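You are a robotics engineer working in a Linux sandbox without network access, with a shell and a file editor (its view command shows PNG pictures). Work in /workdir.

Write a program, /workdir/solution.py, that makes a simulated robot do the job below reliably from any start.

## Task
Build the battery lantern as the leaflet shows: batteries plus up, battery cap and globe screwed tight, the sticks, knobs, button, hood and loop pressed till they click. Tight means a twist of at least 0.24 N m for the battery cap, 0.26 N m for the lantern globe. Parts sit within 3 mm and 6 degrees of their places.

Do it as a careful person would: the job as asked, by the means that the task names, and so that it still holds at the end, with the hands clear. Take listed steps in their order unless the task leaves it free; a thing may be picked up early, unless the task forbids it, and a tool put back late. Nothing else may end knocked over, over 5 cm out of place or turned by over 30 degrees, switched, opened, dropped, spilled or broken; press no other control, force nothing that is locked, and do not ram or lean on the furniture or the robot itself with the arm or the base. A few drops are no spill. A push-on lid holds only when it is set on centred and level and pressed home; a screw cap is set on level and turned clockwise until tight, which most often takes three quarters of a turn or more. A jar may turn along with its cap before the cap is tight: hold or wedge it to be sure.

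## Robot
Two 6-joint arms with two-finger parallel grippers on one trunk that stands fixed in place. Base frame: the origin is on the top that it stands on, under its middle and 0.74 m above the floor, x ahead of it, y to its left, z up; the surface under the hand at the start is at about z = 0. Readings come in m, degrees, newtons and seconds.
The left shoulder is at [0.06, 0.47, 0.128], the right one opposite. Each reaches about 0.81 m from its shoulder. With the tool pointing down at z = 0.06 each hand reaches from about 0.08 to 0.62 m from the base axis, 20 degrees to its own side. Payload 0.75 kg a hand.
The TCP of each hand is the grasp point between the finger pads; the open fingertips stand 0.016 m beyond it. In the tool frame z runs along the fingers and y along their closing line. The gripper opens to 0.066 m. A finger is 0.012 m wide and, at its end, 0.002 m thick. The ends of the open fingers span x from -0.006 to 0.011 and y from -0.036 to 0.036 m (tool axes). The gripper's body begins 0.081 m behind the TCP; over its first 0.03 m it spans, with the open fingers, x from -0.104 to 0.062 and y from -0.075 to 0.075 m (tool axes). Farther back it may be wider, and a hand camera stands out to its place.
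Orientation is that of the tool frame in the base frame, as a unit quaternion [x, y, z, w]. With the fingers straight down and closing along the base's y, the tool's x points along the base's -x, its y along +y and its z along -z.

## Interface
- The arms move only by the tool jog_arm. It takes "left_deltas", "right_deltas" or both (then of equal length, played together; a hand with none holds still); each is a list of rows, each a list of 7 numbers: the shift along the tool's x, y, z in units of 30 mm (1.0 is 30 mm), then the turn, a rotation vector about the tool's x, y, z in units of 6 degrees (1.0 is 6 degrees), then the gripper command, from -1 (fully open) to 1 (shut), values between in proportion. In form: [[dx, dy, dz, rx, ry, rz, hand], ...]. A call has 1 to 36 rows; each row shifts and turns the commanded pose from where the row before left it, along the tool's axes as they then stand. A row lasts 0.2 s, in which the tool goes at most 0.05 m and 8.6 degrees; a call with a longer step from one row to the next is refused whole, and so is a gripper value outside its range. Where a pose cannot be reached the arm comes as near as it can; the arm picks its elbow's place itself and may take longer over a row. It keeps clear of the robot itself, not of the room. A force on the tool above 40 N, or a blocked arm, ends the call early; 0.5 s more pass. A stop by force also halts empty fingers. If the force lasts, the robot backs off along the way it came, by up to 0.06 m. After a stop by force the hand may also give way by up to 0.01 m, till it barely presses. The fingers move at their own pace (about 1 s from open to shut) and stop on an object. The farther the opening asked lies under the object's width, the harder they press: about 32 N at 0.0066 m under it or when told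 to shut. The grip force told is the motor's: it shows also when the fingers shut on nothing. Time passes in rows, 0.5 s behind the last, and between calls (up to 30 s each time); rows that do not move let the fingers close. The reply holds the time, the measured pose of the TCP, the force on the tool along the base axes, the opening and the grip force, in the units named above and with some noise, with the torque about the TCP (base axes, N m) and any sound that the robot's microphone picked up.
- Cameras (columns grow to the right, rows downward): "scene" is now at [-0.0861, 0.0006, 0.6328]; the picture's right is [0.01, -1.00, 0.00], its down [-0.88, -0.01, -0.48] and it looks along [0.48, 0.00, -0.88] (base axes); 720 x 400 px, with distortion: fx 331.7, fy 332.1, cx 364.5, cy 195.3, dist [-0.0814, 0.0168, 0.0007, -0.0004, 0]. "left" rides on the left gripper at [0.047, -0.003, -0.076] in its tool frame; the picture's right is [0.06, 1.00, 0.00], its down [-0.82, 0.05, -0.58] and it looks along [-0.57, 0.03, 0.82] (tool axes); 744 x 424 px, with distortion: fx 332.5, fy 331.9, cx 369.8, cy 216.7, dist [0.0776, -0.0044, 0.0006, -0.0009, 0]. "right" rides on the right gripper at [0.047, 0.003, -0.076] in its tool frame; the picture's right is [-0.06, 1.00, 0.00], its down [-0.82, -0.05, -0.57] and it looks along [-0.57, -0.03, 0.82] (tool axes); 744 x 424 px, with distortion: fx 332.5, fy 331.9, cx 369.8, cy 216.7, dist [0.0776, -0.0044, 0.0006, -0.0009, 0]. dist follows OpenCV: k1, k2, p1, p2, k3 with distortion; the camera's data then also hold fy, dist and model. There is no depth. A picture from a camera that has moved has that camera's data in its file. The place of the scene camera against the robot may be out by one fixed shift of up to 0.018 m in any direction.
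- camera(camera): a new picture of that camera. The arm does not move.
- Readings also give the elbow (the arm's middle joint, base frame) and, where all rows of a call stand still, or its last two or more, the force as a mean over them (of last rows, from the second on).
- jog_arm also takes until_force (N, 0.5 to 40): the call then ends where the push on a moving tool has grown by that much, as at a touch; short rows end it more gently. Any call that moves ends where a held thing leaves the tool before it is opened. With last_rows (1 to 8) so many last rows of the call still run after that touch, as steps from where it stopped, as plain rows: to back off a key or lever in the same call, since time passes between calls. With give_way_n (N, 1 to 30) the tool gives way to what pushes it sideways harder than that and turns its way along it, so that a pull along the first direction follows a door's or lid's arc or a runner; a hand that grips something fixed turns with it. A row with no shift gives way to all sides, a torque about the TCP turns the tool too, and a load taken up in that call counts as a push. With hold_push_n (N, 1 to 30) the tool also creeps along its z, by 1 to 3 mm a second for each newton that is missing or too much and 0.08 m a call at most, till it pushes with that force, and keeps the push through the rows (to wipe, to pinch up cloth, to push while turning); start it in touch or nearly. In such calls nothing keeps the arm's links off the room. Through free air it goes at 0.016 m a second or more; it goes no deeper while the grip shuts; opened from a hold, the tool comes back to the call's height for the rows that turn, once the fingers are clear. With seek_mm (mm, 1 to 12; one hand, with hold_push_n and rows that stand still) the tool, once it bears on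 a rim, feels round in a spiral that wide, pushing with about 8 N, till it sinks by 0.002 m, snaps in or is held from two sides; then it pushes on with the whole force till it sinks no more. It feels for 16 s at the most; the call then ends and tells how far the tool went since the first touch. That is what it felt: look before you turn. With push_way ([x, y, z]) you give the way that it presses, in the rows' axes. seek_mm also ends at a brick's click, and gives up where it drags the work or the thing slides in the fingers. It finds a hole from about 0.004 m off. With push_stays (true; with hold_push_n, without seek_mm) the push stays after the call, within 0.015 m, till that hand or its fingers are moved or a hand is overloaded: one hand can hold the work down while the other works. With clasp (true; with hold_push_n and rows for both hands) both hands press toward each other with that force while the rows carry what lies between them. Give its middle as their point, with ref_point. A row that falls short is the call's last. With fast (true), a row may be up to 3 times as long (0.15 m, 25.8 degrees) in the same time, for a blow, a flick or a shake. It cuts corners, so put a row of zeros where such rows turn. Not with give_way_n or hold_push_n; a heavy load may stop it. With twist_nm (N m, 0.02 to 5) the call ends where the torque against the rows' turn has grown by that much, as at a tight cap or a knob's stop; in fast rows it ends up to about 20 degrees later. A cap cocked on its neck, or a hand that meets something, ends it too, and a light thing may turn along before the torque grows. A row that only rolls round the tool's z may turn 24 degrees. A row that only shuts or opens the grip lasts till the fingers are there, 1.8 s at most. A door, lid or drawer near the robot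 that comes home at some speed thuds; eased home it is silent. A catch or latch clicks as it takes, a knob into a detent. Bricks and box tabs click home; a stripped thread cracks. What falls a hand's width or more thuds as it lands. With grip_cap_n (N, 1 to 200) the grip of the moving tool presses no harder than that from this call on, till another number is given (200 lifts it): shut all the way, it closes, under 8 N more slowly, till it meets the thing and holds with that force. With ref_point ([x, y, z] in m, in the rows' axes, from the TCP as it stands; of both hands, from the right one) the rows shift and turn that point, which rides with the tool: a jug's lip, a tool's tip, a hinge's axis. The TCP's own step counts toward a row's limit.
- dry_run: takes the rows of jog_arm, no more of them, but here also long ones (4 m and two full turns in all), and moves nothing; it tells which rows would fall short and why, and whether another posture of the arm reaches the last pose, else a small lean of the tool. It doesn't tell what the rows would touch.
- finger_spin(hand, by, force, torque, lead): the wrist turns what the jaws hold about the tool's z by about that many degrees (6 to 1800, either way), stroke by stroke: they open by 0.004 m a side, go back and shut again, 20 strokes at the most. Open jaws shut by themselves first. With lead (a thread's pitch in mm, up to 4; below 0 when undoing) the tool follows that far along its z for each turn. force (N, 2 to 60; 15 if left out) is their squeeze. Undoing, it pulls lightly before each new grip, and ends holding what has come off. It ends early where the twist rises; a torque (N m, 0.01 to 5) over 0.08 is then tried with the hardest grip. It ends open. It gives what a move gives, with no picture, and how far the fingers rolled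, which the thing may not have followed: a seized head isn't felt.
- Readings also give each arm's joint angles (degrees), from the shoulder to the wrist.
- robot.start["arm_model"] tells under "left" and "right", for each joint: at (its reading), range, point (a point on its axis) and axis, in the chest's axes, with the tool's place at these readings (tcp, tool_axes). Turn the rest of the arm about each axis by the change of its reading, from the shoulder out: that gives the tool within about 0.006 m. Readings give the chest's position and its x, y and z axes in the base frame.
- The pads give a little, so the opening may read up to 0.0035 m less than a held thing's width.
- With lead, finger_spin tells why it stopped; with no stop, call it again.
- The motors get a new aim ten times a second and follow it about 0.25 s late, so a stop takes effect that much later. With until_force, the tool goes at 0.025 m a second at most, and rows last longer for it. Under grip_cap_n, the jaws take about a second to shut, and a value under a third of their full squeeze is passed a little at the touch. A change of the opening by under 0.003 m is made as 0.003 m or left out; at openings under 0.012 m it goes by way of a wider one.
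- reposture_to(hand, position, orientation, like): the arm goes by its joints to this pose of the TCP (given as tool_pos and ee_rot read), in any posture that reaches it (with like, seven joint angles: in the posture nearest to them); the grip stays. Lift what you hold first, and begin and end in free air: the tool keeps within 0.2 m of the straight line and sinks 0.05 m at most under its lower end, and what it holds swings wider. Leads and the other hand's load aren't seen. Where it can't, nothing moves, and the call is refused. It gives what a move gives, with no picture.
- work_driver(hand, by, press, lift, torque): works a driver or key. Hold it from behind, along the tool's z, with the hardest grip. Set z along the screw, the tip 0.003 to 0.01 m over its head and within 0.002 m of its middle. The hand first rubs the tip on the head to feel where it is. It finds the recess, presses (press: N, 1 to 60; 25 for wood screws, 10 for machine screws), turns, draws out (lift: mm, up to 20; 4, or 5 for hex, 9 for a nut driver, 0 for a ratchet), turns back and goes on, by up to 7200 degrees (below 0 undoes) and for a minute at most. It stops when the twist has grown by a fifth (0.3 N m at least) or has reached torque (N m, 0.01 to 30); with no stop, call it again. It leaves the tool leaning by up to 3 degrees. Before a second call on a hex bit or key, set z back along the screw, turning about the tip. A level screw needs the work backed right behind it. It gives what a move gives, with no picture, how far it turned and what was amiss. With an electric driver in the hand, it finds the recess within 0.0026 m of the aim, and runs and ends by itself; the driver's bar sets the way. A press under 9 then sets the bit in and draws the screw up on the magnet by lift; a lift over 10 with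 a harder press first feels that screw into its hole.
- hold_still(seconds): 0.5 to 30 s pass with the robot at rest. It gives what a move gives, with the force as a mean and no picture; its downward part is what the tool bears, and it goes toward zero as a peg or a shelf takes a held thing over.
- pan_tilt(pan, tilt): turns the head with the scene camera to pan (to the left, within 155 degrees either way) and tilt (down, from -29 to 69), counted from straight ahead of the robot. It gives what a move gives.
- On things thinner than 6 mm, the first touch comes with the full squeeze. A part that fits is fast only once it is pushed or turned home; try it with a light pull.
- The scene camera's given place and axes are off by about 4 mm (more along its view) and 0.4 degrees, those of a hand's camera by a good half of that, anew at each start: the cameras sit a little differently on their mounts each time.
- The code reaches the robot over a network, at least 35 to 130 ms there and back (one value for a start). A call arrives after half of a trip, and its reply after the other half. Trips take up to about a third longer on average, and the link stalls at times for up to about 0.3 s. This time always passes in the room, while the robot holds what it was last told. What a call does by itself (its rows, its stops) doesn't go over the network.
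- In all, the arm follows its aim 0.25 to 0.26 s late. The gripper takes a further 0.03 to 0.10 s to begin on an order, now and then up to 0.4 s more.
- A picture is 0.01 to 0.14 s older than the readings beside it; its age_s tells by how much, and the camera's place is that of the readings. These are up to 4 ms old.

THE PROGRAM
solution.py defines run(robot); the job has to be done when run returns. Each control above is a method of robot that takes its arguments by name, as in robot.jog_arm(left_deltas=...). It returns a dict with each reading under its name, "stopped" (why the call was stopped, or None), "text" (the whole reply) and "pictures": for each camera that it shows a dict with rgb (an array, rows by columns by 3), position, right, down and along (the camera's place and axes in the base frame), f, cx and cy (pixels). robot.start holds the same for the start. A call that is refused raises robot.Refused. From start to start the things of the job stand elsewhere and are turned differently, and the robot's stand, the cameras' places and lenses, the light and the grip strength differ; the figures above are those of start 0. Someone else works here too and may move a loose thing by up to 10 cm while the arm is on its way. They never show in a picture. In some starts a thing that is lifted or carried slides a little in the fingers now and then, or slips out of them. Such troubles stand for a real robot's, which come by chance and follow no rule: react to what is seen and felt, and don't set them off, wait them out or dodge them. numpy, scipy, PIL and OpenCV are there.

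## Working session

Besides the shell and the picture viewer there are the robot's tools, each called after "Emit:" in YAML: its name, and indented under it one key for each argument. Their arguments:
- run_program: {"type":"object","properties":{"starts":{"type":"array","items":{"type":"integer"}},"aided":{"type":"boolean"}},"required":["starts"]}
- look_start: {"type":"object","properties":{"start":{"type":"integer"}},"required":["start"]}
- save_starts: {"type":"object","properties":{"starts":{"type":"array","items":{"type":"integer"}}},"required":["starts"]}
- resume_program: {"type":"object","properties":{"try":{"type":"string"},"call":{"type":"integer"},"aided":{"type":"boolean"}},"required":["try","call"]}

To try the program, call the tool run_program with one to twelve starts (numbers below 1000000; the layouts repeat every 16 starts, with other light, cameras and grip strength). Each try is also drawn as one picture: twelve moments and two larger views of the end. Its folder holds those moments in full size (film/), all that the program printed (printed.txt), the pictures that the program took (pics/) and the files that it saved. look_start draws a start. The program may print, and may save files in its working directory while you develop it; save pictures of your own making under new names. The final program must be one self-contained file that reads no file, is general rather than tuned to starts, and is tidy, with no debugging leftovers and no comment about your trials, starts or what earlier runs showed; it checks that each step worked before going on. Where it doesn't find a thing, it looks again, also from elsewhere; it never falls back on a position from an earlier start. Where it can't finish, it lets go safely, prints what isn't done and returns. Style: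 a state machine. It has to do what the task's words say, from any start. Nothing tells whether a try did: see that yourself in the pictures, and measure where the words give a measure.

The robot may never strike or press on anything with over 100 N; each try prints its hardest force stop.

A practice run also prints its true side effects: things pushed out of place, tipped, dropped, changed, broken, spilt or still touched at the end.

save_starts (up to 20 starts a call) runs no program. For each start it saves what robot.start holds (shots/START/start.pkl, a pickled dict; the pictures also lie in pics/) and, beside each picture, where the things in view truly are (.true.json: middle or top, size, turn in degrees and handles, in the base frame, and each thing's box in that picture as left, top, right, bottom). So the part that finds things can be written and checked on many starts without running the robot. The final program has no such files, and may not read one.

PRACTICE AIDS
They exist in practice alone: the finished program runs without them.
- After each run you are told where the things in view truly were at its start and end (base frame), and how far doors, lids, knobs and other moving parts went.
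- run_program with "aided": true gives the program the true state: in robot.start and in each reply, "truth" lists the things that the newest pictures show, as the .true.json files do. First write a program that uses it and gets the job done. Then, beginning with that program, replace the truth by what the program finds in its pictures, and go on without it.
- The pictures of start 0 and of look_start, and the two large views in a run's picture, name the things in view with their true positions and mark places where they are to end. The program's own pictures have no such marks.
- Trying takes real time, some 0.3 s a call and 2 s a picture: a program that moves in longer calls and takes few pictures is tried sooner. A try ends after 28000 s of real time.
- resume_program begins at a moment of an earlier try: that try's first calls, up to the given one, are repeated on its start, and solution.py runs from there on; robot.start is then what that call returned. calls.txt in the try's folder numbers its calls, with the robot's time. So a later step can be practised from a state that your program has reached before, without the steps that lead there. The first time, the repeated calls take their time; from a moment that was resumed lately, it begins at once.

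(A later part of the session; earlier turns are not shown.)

```bash
cd /workdir; for r in runs/042_*; do awk -v R=${r: -2} '/^[0-9]+ t=/{s=$1" "$4" "$5" "$6} /route short|^!! Setback|rebased|leant|not felt|not there|rise short|untangle/{print R, s, "|", substr($0,1,95)}' $r/log.txt; done; grep -h eased runs/042_*/log.txt | awk '{print $NF}' | tr -d ']' | sort -n | tr '\n' ' '; grep -c "pop" runs/042_*/log.txt
```

```text
64 71 release black knob |    rise short 6.24
64 117 take white knob | !! Setback in take: the white knob is no longer there
64 157 release white knob |    rise short 6.1
64 337 release battery cap |    rise short 7.65
64 467 release led stick |    rise short 6.38
64 761 aim carry loop | !! Setback in aim: stopped in row 7 (right hand): the held thing left the tool; the commanded p
64 769 plan carry loop | !! Setback in plan: no way to take the carry loop
64 776 plan carry loop | !! Setback in plan: no way to take the carry loop
64 783 plan carry loop | !! Setback in plan: no way to take the carry loop
64 790 plan carry loop | !! Setback in plan: no way to take the carry loop
65 200 release white knob |    rise short 6.77
65 463 release led stick |    rise short 6.59
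66 89 aim red button | !! Setback in aim: stopped in row 10 (left hand): the held thing left the tool; the commanded p
66 288 plan battery  | !! Setback in plan: no way to take the battery
66 292 inspect battery  |    rebased [ 0.36  0.47  0.29 -2.58 -0.37  2.1 ]
66 292 inspect battery  |    not there battery [0.35 0.81 0.01] 0.5
66 369 take battery cap |    rise short 6.01
66 470 examine seal ring | !! Setback in examine: the seal ring is not in its seat
66 479 search seal ring |    rebased [ 3.18 -0.72  1.33 -0.69 -0.15  2.66]
66 479 search seal ring | !! Setback in search: no seal ring is to be seen
67 36 inspect black knob |    not there black knob [0.19 0.26 0.01] 0.78
67 79 release black knob |    rise short 7.45
67 132 release red button |    rise short 8.06
67 174 release white knob |    rise short 10.12
67 655 release globe  |    rise short 9.52
67 794 release carry loop |    rise short 23.45
67 794 release carry loop |    rise short 7.42
68 190 take battery  |    rise short 6.29
68 309 release battery cap |    rise short 8.67
68 493 release led stick |    rise short 6.99
68 504 take reflector cap | !! Setback in take: the reflector cap is no longer there
68 508 recover reflector cap |    rebased [-0.16  2.17 -2.72  0.01  1.44  0.63]
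68 742 release carry loop |    rise short 6.11
69 269 take battery  |    rebased [ 0.05  0.12 -0.11  2.71  0.33 -2.34]
69 432 poke seal ring |    rise short 7.07
69 580 release led stick |    rise short 6.06
69 789 poke carry loop |    rise short 9.0
70 156 take battery  |    rise short 6.85
70 501 take led stick |    rise short 8.87
70 728 release carry loop |    rise short 7.43
71 67 release black knob |    rise short 6.91
71 78 take red button |    rise short 6.01
71 537 release led stick |    rise short 9.51
72 111 release red button |    rise short 8.56
72 570 insert globe  |    rebased [-0.3   0.8  -0.27 -2.88 -0.44  1.72]
73 262 take battery  | !! Setback in take: the battery is no longer there
73 290 put_down battery  | !! Setback in put_down: stopped in row 9 (right hand): the held thing left the tool; the comman
73 311 aim battery  | !! Setback in aim: stopped in row 5 (right hand): the held thing left the tool; the commanded p
73 319 plan battery  | !! Setback in plan: no way to take the battery
73 326 plan battery  | !! Setback in plan: no way to take the battery
74 125 release red button |    rise short 8.57
74 147 aim white knob | !! Setback in aim: stopped in row 15 (left hand): the held thing left the tool; the commanded p
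74 505 review led stick | !! Setback in review: stopped in row 8 (left hand): the held thing left the tool; the commanded
74 599 release led stick |    rise short 7.26
74 697 aim globe  | !! Setback in aim: stopped in row 7 (left hand): the held thing left the tool; the commanded po
74 709 take globe  | !! Setback in take: stopped in row 7 (left hand): the held thing left the tool; the commanded p
74 878 put_down carry loop |    rise short 6.97
75 109 release red button |    rise short 9.63
75 130 put_down white knob |    rise short 8.12
75 229 put_down battery  |    rise short 7.01
75 300 put_down battery  |    rise short 6.99
75 508 take led stick |    rise short 8.3
            0.2 0.3 0.4 1.7 1.9 2.3 2.8 2.8 2.9 2.9 3.2 3.2 3.3 3.5 3.6 3.7 3.9 3.9 3.9 4.2 4.4 4.9 4.9 5.2 5.4 5.6 5.6 5.6 5.7 5.7 5.7 5.8 5.9 5.9 6.1 6.2 6.3 6.4 6.4 6.5 6.5 6.6 6.6 6.9 7.1 7.2 7.2 7.4 7.4 7.5 7.6 7.6 7.7 7.9 8.2 8.3 8.3 8.4 8.4 8.5 8.8 9.2 9.4 9.7 12.1 runs/042_start64/log.txt:0
runs/042_start65/log.txt:0
runs/042_start66/log.txt:0
runs/042_start67/log.txt:0
runs/042_start68/log.txt:0
runs/042_start69/log.txt:0
runs/042_start70/log.txt:0
runs/042_start71/log.txt:0
runs/042_start72/log.txt:0
runs/042_start73/log.txt:0
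runs/042_start74/log.txt:0
runs/042_start75/log.txt:0
```

```bash
cd /workdir && cat src/b_models.py src/i_plan.py
```

```text
# ---------------------------------------------------------------- the hand and the parts

NECK = np.array([16.1, 0])
PINS = {"black knob": (-40.1, 28.2), "red button": (-40.1, 0), "white knob": (-40.1, -28.2)}
THIRDS = np.array([[np.cos(angle), np.sin(angle)] for angle in np.array([0, 120, 240]) * DEG])
TUBES = NECK + 15 * THIRDS
SOCKETS = 12.5 * THIRDS
PAD = np.array([2.7, 0, 12]) * MM
DOWN = np.diag([-1.0, 1, -1])

# Sections of one finger in the tool's frame: z, least and greatest x, inner and outer y from the fingertip's face.
FINGER = np.array([[16, -2, 7.8, 0, 2.1], [6, -5.6, 11.4, 1, 7], [-8, -10.7, 16.4, 2.4, 13],
                   [-30, -18.7, 24.3, 4.6, 22], [-48, -29, 31, 4.6, 28], [-68, -26, 26, 4.6, 28]])
PALM = np.array([(x, y, z) for x in (-28, 0, 24) for y in range(-76, 77, 19) for z in (-68, -100)]
                + [(x, y, z) for x, z in ((36, -76), (48, -69), (60, -82)) for y in (-8, 8)]
                + [(x, y, z) for x, z in ((-45, -108), (-68, -92), (-90, -82), (-111, -122), (-83, -140)) for y in (-22, 0, 22)]
                + [(x, y, z) for x in (-35, 35) for y in (-40, 40) for z in (-140, -190, -235)])


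def finger_corners(width, sections=FINGER):
    return [[(x, side * (width / 2 + y), z) for z, *sizes in sections for x in sizes[:2] for y in sizes[2:]]
            for side in (-1, 1)]


def hand_points(width):
    """Points on the hand's skin for an opening, in metres."""
    sections = np.vstack([FINGER, (FINGER[1:] + FINGER[:-1]) / 2])
    return np.vstack([*finger_corners(width / MM, sections), PALM]) * MM


def finger_shape(width):
    shape = Shape(DARK)
    for side in (-1, 1):
        for *ends, count in (((14.27, 15.8, -16), (7.82, 2.08, 15.91), 40), ((6, -0.04, 15.91), (-2, -0.06, 15.91), 14),
                             ((-2, -0.06, 15.91), (-18.68, 4.6, -30), 40)):
            start, end = [(x, side * (width / 2 + y), z) for x, y, z in ends][::side]
            shape.edge(start, end, count, (1, 0, -1), half=0)
    return shape


def finger_screens(width, tool):
    shape = Shape()
    for corners in finger_corners(width / MM, FINGER[[0, 2, 3]]) + finger_corners(width / MM, FINGER[3:]):
        shape.hull(corners, -0.7)
    return shape.placed(tool)


def foot_shape(bare=True):
    """The foot on its board; bare while the battery tubes still show."""
    shape, long, wide, corner, top = Shape(GREEN), 56, 44, 11.7, 19.3
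    for side in (-1, 1):
        shape.edge([side * long, -side * (wide - corner), top], [side * long, side * (wide - corner), top], 24, (side, 0, 1), 1, crease=0)
        shape.edge([side * (long - corner), side * wide, top], [-side * (long - corner), side * wide, top], 30, (0, side, 1), 1, crease=0)
    for quarter, (a, b) in enumerate([(1, 1), (-1, 1), (-1, -1), (1, -1)]):
        at, arc = (a * (long - corner), b * (wide - corner)), (90 * quarter, 90 * quarter + 90)
        shape.paint(GREEN).rim(corner, top, 6, at, 1, crease=0, arc=arc).wall(corner, 7, top - 1, 3, at, (a, b, 0), 45)
        shape.rim(corner, 6, 6, at, facing=-45, arc=arc).paint(PALE).rim(3.24, 6.37, 20, (a * 69.1, b * 59.1))
    shape.hull([(a * (long - u), b * (wide - v), z) for a in (-1, 1) for b in (-1, 1) for z in (6, top - 0.5) for u, v in ((0.5, 7), (7, 0.5))])
    shape.paint(GREEN).wall(29.1, top, 36, 8, NECK).tube(23, 29.1, 0, 36, NECK).tube(23, 25, 0, 54, NECK)
    for at in PINS.values():
        shape.paint(STEEL).rim(2.67, 28.5, 12, at, 0.4).tube(0, 2.67, 0, 28.5, at)
    if bare:
        shape.paint(GREEN).rim(23, 54, 60, NECK, facing=135, step=DARK)
        for at in TUBES:
            shape.paint(LIGHT).rim(9.75, 53.4, 20, at).rim(8.55, 53.4, 20, at, facing=135, step=DARK).tube(8.55, 9.75, 0, 53.4, at)
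    return shape


def knob_shape(tint, radius):
    return (Shape(tint).rim(radius, 14.8, 40, fillet=1.2, crease=0.3, step=LIGHT).rim(radius, 0, 40, facing=-45, fillet=0.3)
            .wall(radius, 1, 13, 8).tube(0, radius, 0, 14.4))


KNOB_HOLE = Shape(DARK).rim(4.4, 15, 24, facing=90, half=0)


def battery_shape():
    return (Shape(BLUE).rim(6.9, 0, 24, facing=-45, fillet=0.5).wall(6.9, 1, 35, 20).rim(6.9, 36, 24, facing=0, half=0, step=YELLOW)
            .paint(ANY).wall(6.9, 37, 48, 5).paint((-0.5, -0.4, 1.2)).rim(6.9, 49, 24, fillet=0.6, crease=0.5).tube(0, 6.9, 0, 49))


def stick_shape():
    return (Shape(YELLOW).rim(5.87, 66, 24, fillet=1.5, crease=0).wall(5.87, 18, 64, 24).rim(5.87, 16.9, 20, facing=0, half=0)
            .tube(0, 5.87, 16.9, 65.4).paint(PALE).wall(6.8, 8.7, 16.9, 4).rim(6.8, 8.7, 24, facing=-45).tube(0, 6.8, 8.7, 16.9))


def ring_shape():
    return (Shape(ORANGE).rim(29, 8, 60, fillet=0.5, crease=0.3, step=LIGHT).rim(29, 0, 60, facing=-45, fillet=0.5).wall(29, 1, 7, 3)
            .rim(25, 8, 60, facing=135, fillet=0.5, crease=0.3, step=DARK).rim(25, 0, 60, facing=-135, fillet=0.5).tube(25, 29, 0, 8))


REFLECTOR_STUB = Shape(ANY).rim(6.05, 20, 20, fillet=0.6).wall(6.05, 14, 19, 3).tube(0, 6.05, 0, 19.7)


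def reflector_shape():
    return (Shape((-0.5, -0.2, 1.2)).rim(22, 9.5, 60, facing=35, half=35).paint(ANY).rim(22, 0, 40, facing=-45)
            .rim(20.4, 0, 80, facing=-90, half=0).tube(0, 22, 0, 9.5).join(REFLECTOR_STUB, np.eye(4)))


def cap_shape():
    shape = (Shape(DARK).rim(29, 0, 60, facing=-45, fillet=0.5).wall(29, 1, 27.5, 10).rim(29, 28.5, 60, fillet=0.5, crease=0.3, step=LIGHT)
             .rim(24, 44.5, 60, fillet=0.5, crease=0.3, step=LIGHT).rim(22, 44.5, 60, facing=135, crease=0.5, step=DARK)
             .tube(0, 29, 0, 28.5).tube(22, 24, 0, 44.5).tube(0, 24, 0, 35.5))
    for at in SOCKETS:
        shape.paint(LIGHT).rim(6.64, 44.6, 24, at).rim(4, 44.6, 16, at, facing=135, step=DARK).tube(0, 6.64, 0, 44.6, at)
    return shape.paint(ANY).rim(27.1, 0, 40, facing=-90, half=0)


def hood_shape():
    return (Shape(GREEN).rim(35.6, 9.9, 80, facing=35, half=35, crease=0.2, step=LIGHT).rim(35.6, 7, 80, facing=-45)
            .rim(14.8, 29, 40, fillet=0.6, step=LIGHT).rim(14.8, 18, 40, facing=35, half=0, step=DARK)
            .paint(DARK).wall(14.8, 18, 28, 4).wall(3.85, 29, 36, 3).rim(3.85, 29, 14, half=0)
            .paint(ANY).rim(3.85, 37, 16, fillet=0.6, step=LIGHT).tube(0, 35.6, 7, 9.9).tube(0, 14.8, 0, 29).tube(0, 3.85, 0, 37))


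def globe_shape():
    return (Shape(GREEN).rim(28.2, 0, 60, facing=-45, crease=0).wall(28.2, 1, 11, 5).rim(28.2, 11.8, 60, step=(0.7, -1.4, 0.7))
            .rim(26.6, 0, 60, facing=-135, crease=0).tube(26.6, 28.2, 0, 11.8)
            .paint(PALE).wall(27.6, 13, 87, 20).wall(25, 13, 87, 20).rim(27.6, 87.5, 60))


BOW = pose(turn([0, np.pi / 2, 0]), [0, 0, 25.5 * MM])


def loop_shape():
    bow, corners = Shape(DARK).tube(11, 14.6, -1.3, 1.3), circle(13, 0, 12)
    for start, end in zip(corners, np.roll(corners, 1, 0)):
        bow.sweep(np.linspace(start, end, 9)[1::2], unit(end - start), UP, 2.1, 180, 0)
    return (Shape(DARK).rim(8.8, 0, 30, facing=-45, fillet=0.4, crease=0).wall(8.8, 1, 11.5, 8).rim(8.8, 12, 30, fillet=0.6, crease=0)
            .tube(0, 8.8, 0, 12).join(bow, BOW))


# How surfaces differ from the table: the logarithms of red by green and of green by blue, and half that of green.
TONES = {"black": (-0.12, -0.26, -0.47), "white": (-0.19, -0.32, 0.17), "red": (0.75, -0.1, -0.45), "green": (-0.62, -0.01, -0.11),
         "blue": (-0.25, -0.62, -0.32), "gold": (-0.02, 0.05, -0.04), "steel": (-0.12, -0.36, 0.05), "orange": (0.35, 0.32, -0.19),
         "yellow": (-0.04, 0.72, 0.06), "glass": (-0.16, -0.29, 0.05), "paper": (-0.22, -0.34, 0.24)}


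def circle(radius, height, count=16):
    angles = np.arange(count) * 2 * np.pi / count
    return np.c_[radius * np.cos(angles), radius * np.sin(angles), np.full(count, height)]


def drum(tone, radius, low, high, at=(0, 0)):
    """A convex patch of one tone for the sketch of a part."""
    return [(tone, (np.vstack([circle(radius, low), circle(radius, high)]) + [*at, 0]) * MM)]


def hoop(tone, inner, outer, low, high, frame=np.eye(4)):
    corners = np.stack([circle(radius, z) for radius in (inner, outer) for z in (low, high)], 1) * MM
    return [(tone, apply(frame, np.vstack([corners[index - 1], corners[index]]))) for index in range(len(corners))]


def resting(tilt, height, doubt=0):
    """The frame of a part at rest over the origin, with its top tipped toward x, and how unusual that rest is."""
    return pose(turn([0, tilt * DEG, 0]), [0, 0, height * MM]), doubt


FALLEN = 1
UPRIGHT = (-55, -45, -30, -20, -10, 0, 10, 20, 30, 38, 45, 55)
SIDEWAYS = (-115, -100, -90, -75, -65, 60, 65, 70, 80, 90, 100, 115)
ALL_ROUND = (*UPRIGHT, *SIDEWAYS, -165, -150, -135, -125, 120, 125, 135, 150, 165)


class Kind:
    """A kind of part, upright with its origin at the bottom.

    The profile lists radius, bottom and top of its sections, and the rests are the ways it can stand or lie; those marked
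    FALLEN come only after a mishap, and are told from the others by their edges alone. The fingers
    take it where it is `width` wide, with their pads `level` over its bottom and `aside` from its axis, at one of the pitches.
    Its sharpness is the least share of its edges that must be found in a picture.
    """

    def __init__(self, name, shape, sketch, profile, rests, width, level, aside=0, count=1, sharpness=0.58, pitches=ALL_ROUND):
        self.name, self.shape, self.sketch, self.profile, self.count = name, shape, sketch, np.array(profile) * MM, count
        self.width, self.level, self.aside, self.opening = width * MM, level * MM, aside * MM, min(width + 14, 66) * MM
        self.pitches, self.sharpness = np.array(pitches) * DEG, sharpness
        self.radius, self.height = self.profile[:, 0].max(), self.profile[:, 2].max()
        self.middle = UP * self.height / 2
        self.rests = [resting(*rest) for rest in rests]
        self.points = np.vstack([circle(radius, z, 12) for radius, *ends in self.profile for z in ends])

    def placings(self, rest):
        """Frames of a rest with the part's middle over the origin, turned in every way that looks different."""
        turns = 12 if self in (FOOT, RACK, LOOP) or abs(rest[2, 2]) < 0.95 else 4 if self is CAP else 1
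        return spins(turns) @ shifted(rest, -apply(rest, self.middle) * [1, 1, 0])

    def grasp(self, pitch):
        """The tool's frame in the part's frame, closing along y and pitched away from the part's top."""
        rotation = turn([0, pitch, 0]) @ DOWN
        return pose(rotation, [0, self.aside, self.level] - rotation @ PAD)


def knob_kind(name, tint, tone, radius):
    return Kind(name, knob_shape(tint, radius), drum(tone, radius, 0, 15), [(radius, 0, 15)],
                [(0, 0), (90, radius, FALLEN)], 2 * radius, 9)


KNOBS = [knob_kind("black knob", DARK, "black", 9.55), knob_kind("red button", RED, "red", 7.35),
         knob_kind("white knob", PALE, "white", 9.55)]
BATTERY = Kind("battery", battery_shape(), drum("blue", 7, 0, 36) + drum("gold", 7, 36, 49) + drum("steel", 7, 49, 50),
               [(7, 0, 50)], [(0, 0), (90, 7, 0.04), (180, 50, FALLEN)], 14, 42, count=3, sharpness=0.45)
CAP = Kind("battery cap", cap_shape(), drum("black", 29, 0, 28.5) + drum("black", 24, 28.5, 44.5)
           + sum((drum("white", 6.6, 44.5, 44.6, at) for at in SOCKETS), []), [(29, 0, 28.5), (24, 28.5, 44.6)],
           [(0, 0), (107.3, 36.2, FALLEN), (180, 44.6, FALLEN)], 58, 18)
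RING = Kind("seal ring", ring_shape(), hoop("orange", 25, 29, 0, 8), [(29, 0, 8)], [(0, 0)], 4, 8, 27, pitches=UPRIGHT)
STICK = Kind("led stick", stick_shape(), drum("yellow", 5.9, 17, 66) + drum("steel", 6.8, 8.7, 17),
             [(2, 0, 8.7), (6.8, 8.7, 17), (5.9, 17, 66)], [(0, 1), (90, 7, 0.1)], 11.8, 58, count=3)
REFLECTOR = Kind("reflector cap", reflector_shape(), drum("steel", 22, 0, 9.5) + drum("steel", 6, 9.5, 20),
                 [(22, 0, 9.5), (6, 9.5, 20)], [(0, 0), (146.7, 20, FALLEN), (180, 20, FALLEN)], 44, 6.5)
GLOBE = Kind("globe", globe_shape(), drum("glass", 27.5, 11, 88) + hoop("green", 25.5, 28.3, 0, 11),
             [(28.2, 0, 88)], [(90.4, 28.2), (0, 0, FALLEN), (180, 88, FALLEN)], 55.2, 64, sharpness=0.35)
HOOD = Kind("hood", hood_shape(), drum("green", 35.6, 7, 10) + drum("green", 14.8, 10, 29),
            [(26, 0, 7), (35.6, 7, 10), (25, 10, 14), (14.8, 14, 29), (3.9, 29, 37)], [(0, 0)], 29.6, 24.5, pitches=UPRIGHT)
LOOP = Kind("carry loop", loop_shape(), drum("black", 8.8, 0, 12) + hoop("black", 11, 15, -2, 2, BOW),
            [(8.8, 0, 12), (15.1, 20, 30), (8, 30, 40.5)], [(100.5, 10.3), (0, 0, 0.2)], 17.6, 8, pitches=SIDEWAYS)
FOOT = Kind("foot", foot_shape(), [("green", np.array([(x, y, z) for x in (-55, 55) for y in (-43, 43) for z in (6, 19)]) * MM)]
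            + drum("green", 28, 19, 54, NECK) + drum("black", 23, 54, 54.1, NECK), [(60, 0, 54)], [(0, 0)], 0, 0)
HOLDERS = [(0, y) for y in (-48, 0, 48)]
WELLS = [(-44, y) for y in (-48, 0, 48)]
RACK = Kind("rack", None, sum([drum("yellow", 5.9, 28, 77, at) for at in HOLDERS] + [drum("black", 9, 10, 20, at) for at in HOLDERS]
                              + [drum("black", 11, 10, 31.5, at) for at in WELLS], []), [(7, 20, 90)], [(0, 0)], 0, 0)
KINDS = (STICK, HOOD, GLOBE, CAP, RING, REFLECTOR, LOOP, BATTERY, *KNOBS)

# ---------------------------------------------------------------- planning

class Step:
    """A step of the leaflet. The seats are on a base, as they end up. Over its seat, a part can pass sideways at the
    height `clear`, has found its way in under the height `home`, and is let go from the height `proud`, by opening the
    hand a `gap` wider. A part that hides its seat is held aside by `peek` for the last look, and it may go on at a `tilt`."""

    def __init__(self, kind, base, places, height, fastening, clear, home, proud, gap=7, peek=0, tilt=0):
        self.kind, self.base, self.fastening = kind, base, fastening
        self.seats = [pose(None, np.array([*place, height]) * MM) for place in places]
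        self.clear, self.home, self.proud, self.peek = clear * MM, home * MM, proud * MM, peek * MM
        self.opening = min(kind.width + gap * MM, 0.066)
        self.turns = spins(36) @ pose(turn([tilt * DEG, 0, 0]))


AXIS = [(0, 0)]
STEPS = [*(Step(knob, FOOT, [PINS[knob.name]], 20, "click", 10, 7.5, 1.5) for knob in KNOBS),
         Step(BATTERY, FOOT, TUBES, 20, "drop", 34, 12, 4),
         Step(CAP, FOOT, [NECK], 46, "screw", 25, 10, 7, gap=11),
         Step(RING, CAP, AXIS, 28.5, "hook", 16, 14, 15, gap=18, tilt=6),
         Step(STICK, CAP, SOCKETS, 36.5, "click", 9.5, 8.3, 4.5),
         Step(REFLECTOR, CAP, AXIS, 95, "drop", 8, 4, 0),
         Step(GLOBE, CAP, AXIS, 37, "screw", 79, 10.5, 7, gap=11),
         Step(HOOD, GLOBE, AXIS, 82, "click", 6, 3.5, 1.2, peek=90),
         Step(LOOP, HOOD, AXIS, 28.5, "click", 8.5, 5, 1.2, gap=26)]
HANDOVER_COST = 3
TIPPING_COST = 30


def whims(failures, shape):
    """Chance costs that grow with the number of failures, so that the same choice is not made again and again."""
    return np.random.default_rng(failures).random(shape) * 2 * max(failures - 1, 0)


def squared(held):
    """A held part's frame turned about its axis until its y points along the tool's."""
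    return held @ pose(turn(UP * (heading(held[1, :3]) - np.pi / 2)))


def clamped(kind, held):
    """A part's frame in the tool's frame once the fingers have straightened and centred it."""
    grip, axis = apply(held, UP * kind.level), held[:3, 2]
    held = pose(swing(axis, unit(axis * [1, 0, 1])), [grip[0], -kind.aside, grip[2]]) @ shifted(held, -grip)
    return held if kind in (CAP, LOOP) else squared(held)


def grasps_of(kind):
    return np.array([kind.grasp(pitch) for pitch in kind.pitches])


def sight_costs(kind):
    """What each pitch costs at the lantern, where the camera must see the seat and not look straight along a slender part."""
    pitches = kind.pitches / DEG
    return (np.maximum(-10 - pitches, 0) / 12) ** 2 + 3 * (kind.level > 4 * kind.radius) * (abs(pitches - 27) < 9)


def table_grasps(kind, frames, count=36):
    """For each frame and pitch, the tool frames that take a part resting there, with the fingers closing level."""
    sideways = np.cross(UP, frames[:, :3, 2])
    if np.linalg.norm(sideways[0]) < 0.7:
        return frames[:, None, None] @ spins(count) @ grasps_of(kind)[:, None]
    rolls = [pose(turn(UP * (heading(way @ frame[:3, :3]) - np.pi / 2))) for frame, way in zip(frames, sideways)]
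    return (frames @ rolls)[:, None, None] @ spins(2) @ grasps_of(kind)[:, None]


def seat_costs(arm, step, seat, blocks):
    tools = shifted(seat, UP * step.proud) @ step.turns @ grasps_of(step.kind)[:, None]
    return efforts(arm, tools, step.opening, blocks, step.clear - step.proud + 0.012, 0.3).min(1) + sight_costs(step.kind)


def next_seat(table, step):
    """The free seat that would be hardest to fill last."""
    base = table.frame_of(step.base)
    taken = [(table.foot @ part.frame)[:3, 3] for part in table.has(step.kind)]
    seats = [pose(table.foot[:3, :3], (base @ seat)[:3, 3]) for seat in step.seats]
    free = [seat for seat in seats if all(np.linalg.norm(seat[:3, 3] - place) > 0.01 for place in taken)]

    def hardness(seat):
        blocks = table.blocks() + [Block(other, *section) for other in free if other is not seat for section in step.kind.profile]
        return min(seat_costs(arm, step, seat, blocks).min() for arm in table.arms)

    return max(free, key=hardness) if len(free) > 1 else free[0]


def free_spots(table, part, near, count=10):
    """Places on the bare table with room for a part, spread out and as near as can be to some points."""
    spots = np.array([(x, y, 0) for x in np.arange(0, 0.5, 0.02) for y in np.arange(-0.5, 0.5, 0.02)])
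    size = max(part.kind.radius, part.kind.height / 2)
    spare = clearance(spots[:, None] + 0.004 * UP, table.blocks(part), 0.1)[:, 0] - size
    costs = np.max([np.linalg.norm((spots - point)[:, :2], axis=1) for point in near], 0) + 2 * np.maximum(0.04 - spare, 0)
    costs[(spare < 0.012) | (np.linalg.norm(spots, axis=1) < 0.11)] = np.inf
    chosen = []
    while len(chosen) < count and np.isfinite(costs.min()):
        chosen.append(spots[costs.argmin()])
        costs[np.linalg.norm(spots - chosen[-1], axis=1) < 0.045] = np.inf
    return chosen


def home_ground(arm):
    """The point of the table where an arm has the most freedom."""
    return arm.chain.shoulder * [1, 0.5, 0] + [0.26, 0, 0]


def table_rests(kind, spots):
    """Arrays of frames in which a part can be left at some spots: first standing, if it is steady, and then lying."""
    if kind not in (STICK, LOOP):
        yield np.array([pose(None, spot) for spot in spots])
    for rest in [rest for rest, _ in kind.rests if abs(rest[2, 2]) < 0.35]:
        yield np.concatenate([pose(None, spot) @ kind.placings(rest) for spot in spots[:6]])


def laying_tools(kind, held, rests, lean):
    """The tool frames that hold a part on the table in some rests, or leaning from them by an angle."""
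    frames = rests[:, None] @ spins(24 if abs(rests[0, 2, 2]) > 0.95 else 2) @ pose(turn([0, lean, 0]))
    frames[..., 2, 3] -= (frames[..., 2, :3] @ kind.points.T).min(-1) + frames[..., 2, 3] if lean else 0
    return (frames @ inverse(squared(held))).reshape(-1, 4, 4)


def lean_of(frame):
    return np.arccos(np.clip(frame[2, 2], -1, 1))


class Move:
    """A way to take a part: the arm, its tool's frame in the part's frame, and where the part is put down for a new grip, if at all."""

    def __init__(self, arm, grasp, stop, cost):
        self.arm, self.grasp, self.stop, self.cost = arm, grasp, stop, cost


def moves(table, step, part, seat, count=16):
    """The ways to bring a part to its seat, or to a better place on the table, the best first."""
    kind, blocks = part.kind, table.blocks(part)
    frame = shifted(part.frame, UP * max(0, table.floor(part.middle) - apply(part.frame, kind.points)[:, 2].min()) * (kind is not LOOP))
    for higher in (0, 2.5 * MM, 5 * MM):
        tools = table_grasps(kind, shifted(frame, UP * higher)[None])[0]
        taking = np.array([efforts(arm, tools, kind.opening, blocks, 0.05) for arm in table.arms])
        if np.isfinite(taking.min()):
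            break
    onward = np.array([seat_costs(arm, step, seat, blocks) for arm in table.arms])
    stops = np.full(onward.shape, None)
    handover = HANDOVER_COST * (1 + part.moves) ** 2
    if not (taking.min(2) + onward).min() < taking.min() + onward.min() + handover:
        near = [home_ground(table.nearest_arm(part.middle))] if frame[2, 2] < -0.7 else [arm.chain.shoulder for arm in table.arms] + [seat[:3, 3]]
        spots = free_spots(table, part, near)
        for rests in list(table_rests(kind, spots))[:1 if frame[2, 2] > 0.7 and kind is not LOOP else 2]:
            there = np.array([efforts(arm, table_grasps(kind, rests, 12), kind.opening, blocks, 0.05).min(2) for arm in table.arms])
            via = there + (there + onward[:, None]).min((0, 2))[:, None] + handover + 2 * (rests[0, 2, 2] < 0.5)
            for index in zip(*np.nonzero(via.min(1) < onward)):
                stops[index], onward[index] = rests[via.argmin(1)[index]], via.min(1)[index]
        for index in zip(*np.nonzero(np.isinf(onward) & (frame[2, 2] < 0.7))):
            stops[index], onward[index] = pose(None, spots[0]), handover + TIPPING_COST * abs(kind.pitches[index[1]] + 10 * DEG)
    costs = taking + onward[..., None] + whims(part.troubles, taking.shape)
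    order = zip(*np.unravel_index(np.argsort(costs, axis=None)[:count], costs.shape))
    return [Move(table.arms[side], inverse(frame) @ tools[pitch, spin], stops[side, pitch], costs[side, pitch, spin])
            for side, pitch, spin in order if np.isfinite(costs[side, pitch, spin])]


def settled(part):
    """The rest on the table that a part falls into from its frame."""
    rest = max((rest for rest, _ in part.kind.rests), key=lambda rest: -abs(rest[2, 2] - part.frame[2, 2]))
    if abs(rest[2, 2]) > 0.95:
        return pose(swing(part.frame[:3, 2], rest[:3, 2]) @ part.frame[:3, :3], part.frame[:3, 3] * [1, 1, 0] + rest[:3, 3])
    return pose(turn(UP * heading(part.frame[:3, 2])), part.frame[:3, 3] * [1, 1, 0]) @ rest
```

```bash
cd /workdir && echo ---64; awk '/^7[4-9][0-9] t=/{p=1} p' runs/042_start64/log.txt | grep -v "      v " | cut -c1-200 | tail -60; echo ---66; awk '/^4[3-9][0-9] t=/{p=1} p' runs/042_start66/log.txt | cut -c1-200 | tail -60
```

```text
---64
741 t=1298 cpu=153 survey carry loop
743 t=1302 cpu=154 inspect carry loop
   [pic 746 ]
   confirm 0.85 136 -0.25
   other 0.67 135 -0.28
   other 0.61 135 -0.22
746 t=1310 cpu=164 plan carry loop
   plan right pitch 65.0 cost 11.0 at [0.18 0.06 0.01] True None
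747 t=1310 cpu=164 take carry loop
   [pic 750 ]
   hover 0.87 92 [ 0.3 -1.5  0.6  1.1 -0.1  0.4] [182.83  80.61  12.7 ]
   at grasp [-1.6  1.9  1.8  0.4 -0.   0.2] [ 0.06  0.06  0.09  0.41 -0.11 -1.17]
   width 0.0167
760 t=1336 cpu=164 review carry loop
   [pic 761 ]
   held 0.93 112 [ 0.3 -0.   0.2 -1.1  0.8  1.1] 0.0167
761 t=1336 cpu=164 aim carry loop
   >> 762 jog_arm stopped in row 7 (right hand): the held thing left the tool; the commanded pose is now the measured one
!! Setback in aim: stopped in row 7 (right hand): the held thing left the tool; the commanded pose is now the measured one
762 t=1339 cpu=165 recover carry loop
764 t=1342 cpu=165 survey carry loop
766 t=1346 cpu=168 inspect carry loop
   [pic 769 ]
   confirm 1.0 137 1.0
   other 1.0 137 1.0
   other 1.0 137 1.0
769 t=1354 cpu=176 plan carry loop
!! Setback in plan: no way to take the carry loop
769 t=1354 cpu=177 recover carry loop
771 t=1365 cpu=177 survey carry loop
773 t=1369 cpu=178 inspect carry loop
   [pic 776 ]
   confirm 0.99 137 1.0
   other 0.99 137 1.0
   other 0.99 137 1.0
776 t=1375 cpu=184 plan carry loop
!! Setback in plan: no way to take the carry loop
776 t=1375 cpu=185 recover carry loop
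778 t=1385 cpu=185 survey carry loop
780 t=1389 cpu=186 inspect carry loop
   [pic 783 ]
   confirm 0.99 137 1.0
   other 0.99 137 1.0
   other 0.99 137 1.0
783 t=1395 cpu=195 plan carry loop
!! Setback in plan: no way to take the carry loop
783 t=1395 cpu=196 recover carry loop
785 t=1408 cpu=196 survey carry loop
787 t=1411 cpu=197 inspect carry loop
   [pic 790 ]
   confirm 1.0 137 1.0
   other 1.0 137 1.0
   other 1.0 137 1.0
790 t=1418 cpu=207 plan carry loop
!! Setback in plan: no way to take the carry loop
790 t=1418 cpu=208 recover carry loop
---66
458 t=805 cpu=144 hook seal ring
   hooked [-0.8  2.1 14.7  0.4 -0.5  0.3] [-2.   0.6  4.6]
   hooked [-0.7  1.8 14.6  0.4 -0.5  0.3] [-0.7  1.4  7.2]
   hooked [-0.7  1.8 14.6  0.4 -0.5  0.3] [-2.5  0.2  6.1]
   levelled [-0.7  4.1 16.4  4.   1.2  0.2] [0.7 1.6 2.4]
468 t=817 cpu=144 release seal ring
470 t=820 cpu=144 examine seal ring
   [pic 472 ]
   seat 0.68 480 [ 0.2 -0.6 -0.3 -0.   0.3  0.5] [0.05 0.05 0.15]
   measured 0.3 141 [-0.5  0.6 10.8 -0.2 -1.2  0.6]
   [pic 475 ]
   seat 0.66 542 [ 0.4  0.6  0.  -0.1 -0.3  0.3] [0.11 0.15 0.16]
   measured 0.17 162 [ 0.2  0.4 12.6  1.  -0.7  0.3]
!! Setback in examine: the seal ring is not in its seat
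475 t=826 cpu=146 recover seal ring
477 t=830 cpu=146 survey seal ring
479 t=834 cpu=147 search seal ring
   [pic 486 ]
   [pic 489 ]
   [pic 492 ]
   [pic 495 ]
   hunt 0.21 53 [0.28 0.08 0.01] 1.0
   [pic 499 ]
   hunt 0.16 94 [0.28 0.03 0.01] 1.0
   [pic 502 ]
   [pic 506 ]
   [pic 509 ]
   [pic 512 ]
   [pic 516 ]
   [pic 520 ]
   hunt 0.16 186 [-0.02 -0.07  0.  ] 1.0
   [pic 523 ]
   hunt 0.18 111 [0.36 0.12 0.01] 1.0
   [pic 527 ]
   [pic 531 ]
   hunt 0.1 128 [0.24 0.11 0.  ] 1.0
   [pic 535 ]
   [pic 538 ]
   [pic 541 ]
   [pic 545 ]
   [pic 548 ]
   hunt 0.14 184 [0.36 0.38 0.  ] 1.0
   hunt 0.0869 185 [0.29 0.57 0.  ] 1.0
   hunt 0.0429 185 [0.35 0.58 0.  ] 1.0
   [pic 552 ]
   [pic 556 ]
   >> 557 dry_run left hand would fall short: row 5 (row 5: the arm would meet the robot's body; short by 0.021 m and 0.0 degrees; no clear posture reaches the last pose from here; it does with the to
   >> 558 dry_run left hand would fall short: row 5 (row 5: the arm would meet the robot's body; short by 0.011 m and 0.0 degrees; another posture of the arm reaches the last pose)
   >> 559 dry_run left hand would fall short: row 5 (row 5: the arm would meet the robot's body; short by 0.004 m and 0.0 degrees; no clear posture reaches the last pose from here; it does with the to
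   rebased [ 3.18 -0.72  1.33 -0.69 -0.15  2.66]
   [pic 562 ]
   [pic 566 ]
   hunt 0.16 59 [ 0.21 -0.55  0.  ] 1.0
   [pic 569 ]
   [pic 572 ]
   >> 574 jog_arm right hand out of reach, approached as far as the arm can: row 13 (row 13: the arm can't take that pose from this posture; short by 0.004 m and 1.0 degrees)
   [pic 575 ]
   hunt 0.096 184 [-0.11 -0.69  0.  ] 1.0
!! Setback in search: no seal ring is to be seen
575 t=974 cpu=165 recover seal ring
```

View /workdir/runs/042_start64/film.png

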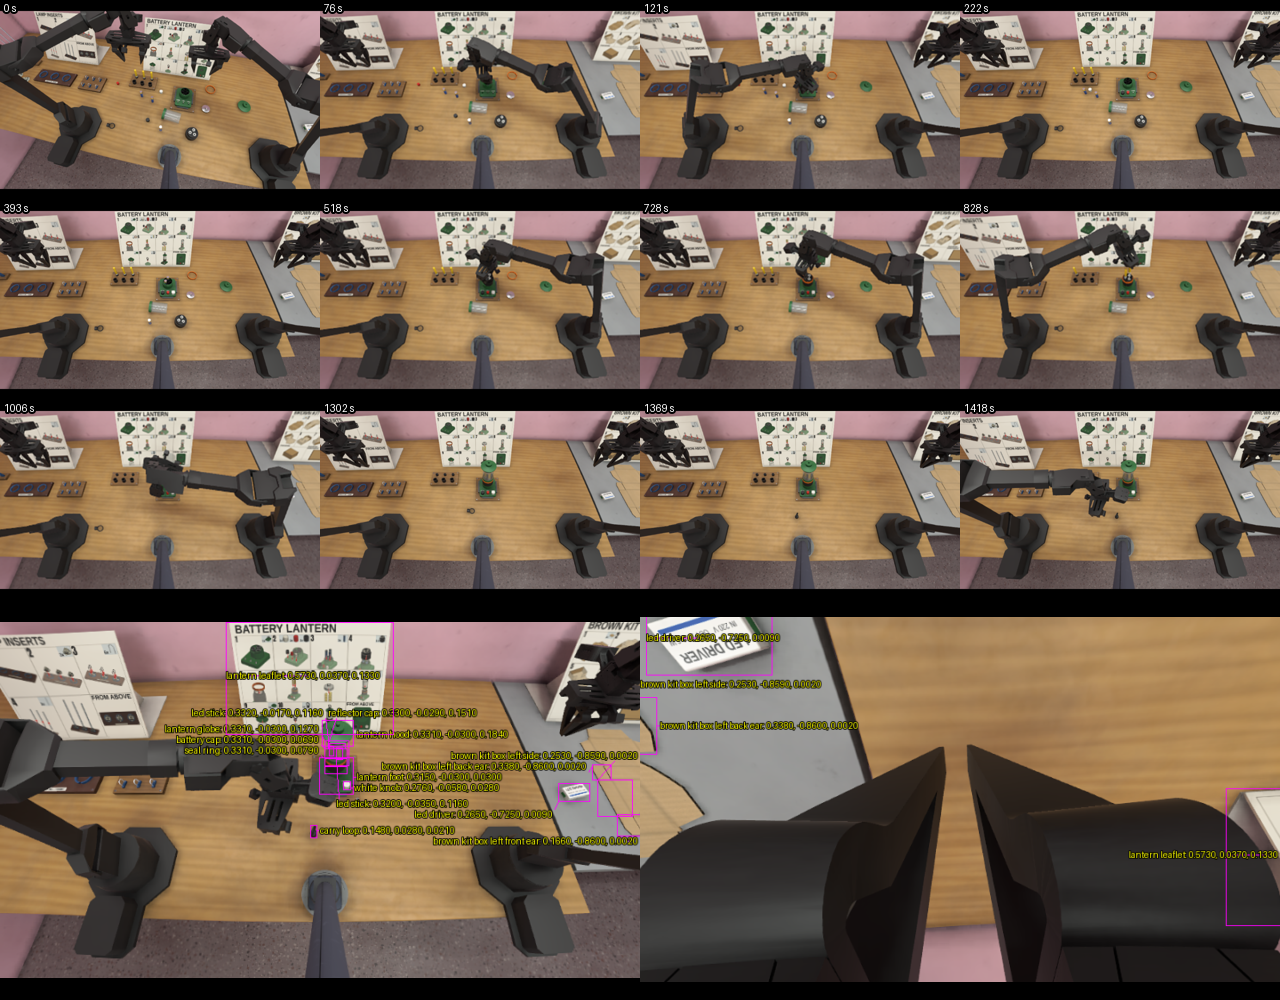

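```bash
cd /workdir && cat t43.py | head -30; awk '/^4[1-9][0-9] t=/{p=1} p' runs/042_start66/log.txt | cut -c1-200 | head -40; python t43.py 042_start66 440 480 2 0.9
```

```text
from ck import *
run=sys.argv[1]; a,b=int(sys.argv[2]),int(sys.argv[3])
L=[l.split() for l in open(f'runs/{run}/calls.txt')]
cs=[int(l[0]) for l in L if l[-1]=='camera' and a<=int(l[0])<=b]; print(cs)
pics(run,cs,cols=int(sys.argv[4]) if len(sys.argv)>4 else 3,scale=float(sys.argv[5]) if len(sys.argv)>5 else 0.55)
437 t=770 cpu=135 examine battery cap
   [pic 439 ]
   seat 0.72 263 [ 0.9 -0.8 -0.3  0.2  0.   0.4] [0.13 0.13 0.16]
   measured 0.72 314 [-0.4  0.9  0.6 -0.1 -0.2 21.2]
439 t=771 cpu=138 record battery cap
439 t=771 cpu=138 choose battery cap
439 t=771 cpu=138 survey seal ring
441 t=778 cpu=139 inspect seal ring
   [pic 444 ]
   confirm 0.97 180 1.0
444 t=783 cpu=141 plan seal ring
   plan right pitch 20.0 cost 6.39 at [ 0.22 -0.34  0.  ] False None
445 t=783 cpu=143 take seal ring
   [pic 448 ]
   hover 0.9 120 [ 0.3  0.6 -0.2  0.1  0.1 -0.3] [ 225.16 -338.83   -0.78]
      v [-1.  -0.8  4.8] [-1.  -1.5 -0.7]
      v [0.2 0.4 0.4] [0.2 0.1 0.4]
   at grasp [ 0.6  0.4 -0.8  0.1  0.1  0.1] [ 0.35  0.03  0.07  0.17 -0.92  0.29]
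   width 0.0031
453 t=795 cpu=143 review seal ring
   [pic 454 ]
   held 0.91 88 [ 1.   0.3 -0.9 -0.1 -0.8  2.3] 0.0031
454 t=795 cpu=143 aim seal ring
   [pic 458 ]
   held 0.88 90 [ 0.1  0.1 -0.4  0.8  0.8 -0.9] 0.0031
   seat 0.7 207 [-0.1 -0.3 -0.1  0.   0.4  0.1] [0.06 0.07 0.23]
458 t=805 cpu=144 hook seal ring
   hooked [-0.8  2.1 14.7  0.4 -0.5  0.3] [-2.   0.6  4.6]
   hooked [-0.7  1.8 14.6  0.4 -0.5  0.3] [-0.7  1.4  7.2]
   hooked [-0.7  1.8 14.6  0.4 -0.5  0.3] [-2.5  0.2  6.1]
   levelled [-0.7  4.1 16.4  4.   1.2  0.2] [0.7 1.6 2.4]
468 t=817 cpu=144 release seal ring
470 t=820 cpu=144 examine seal ring
   [pic 472 ]
   seat 0.68 480 [ 0.2 -0.6 -0.3 -0.   0.3  0.5] [0.05 0.05 0.15]
   measured 0.3 141 [-0.5  0.6 10.8 -0.2 -1.2  0.6]
   [pic 475 ]
   seat 0.66 542 [ 0.4  0.6  0.  -0.1 -0.3  0.3] [0.11 0.15 0.16]
   measured 0.17 162 [ 0.2  0.4 12.6  1.  -0.7  0.3]
!! Setback in examine: the seal ring is not in its seat
[441, 444, 448, 454, 458, 472, 475, 479]
```

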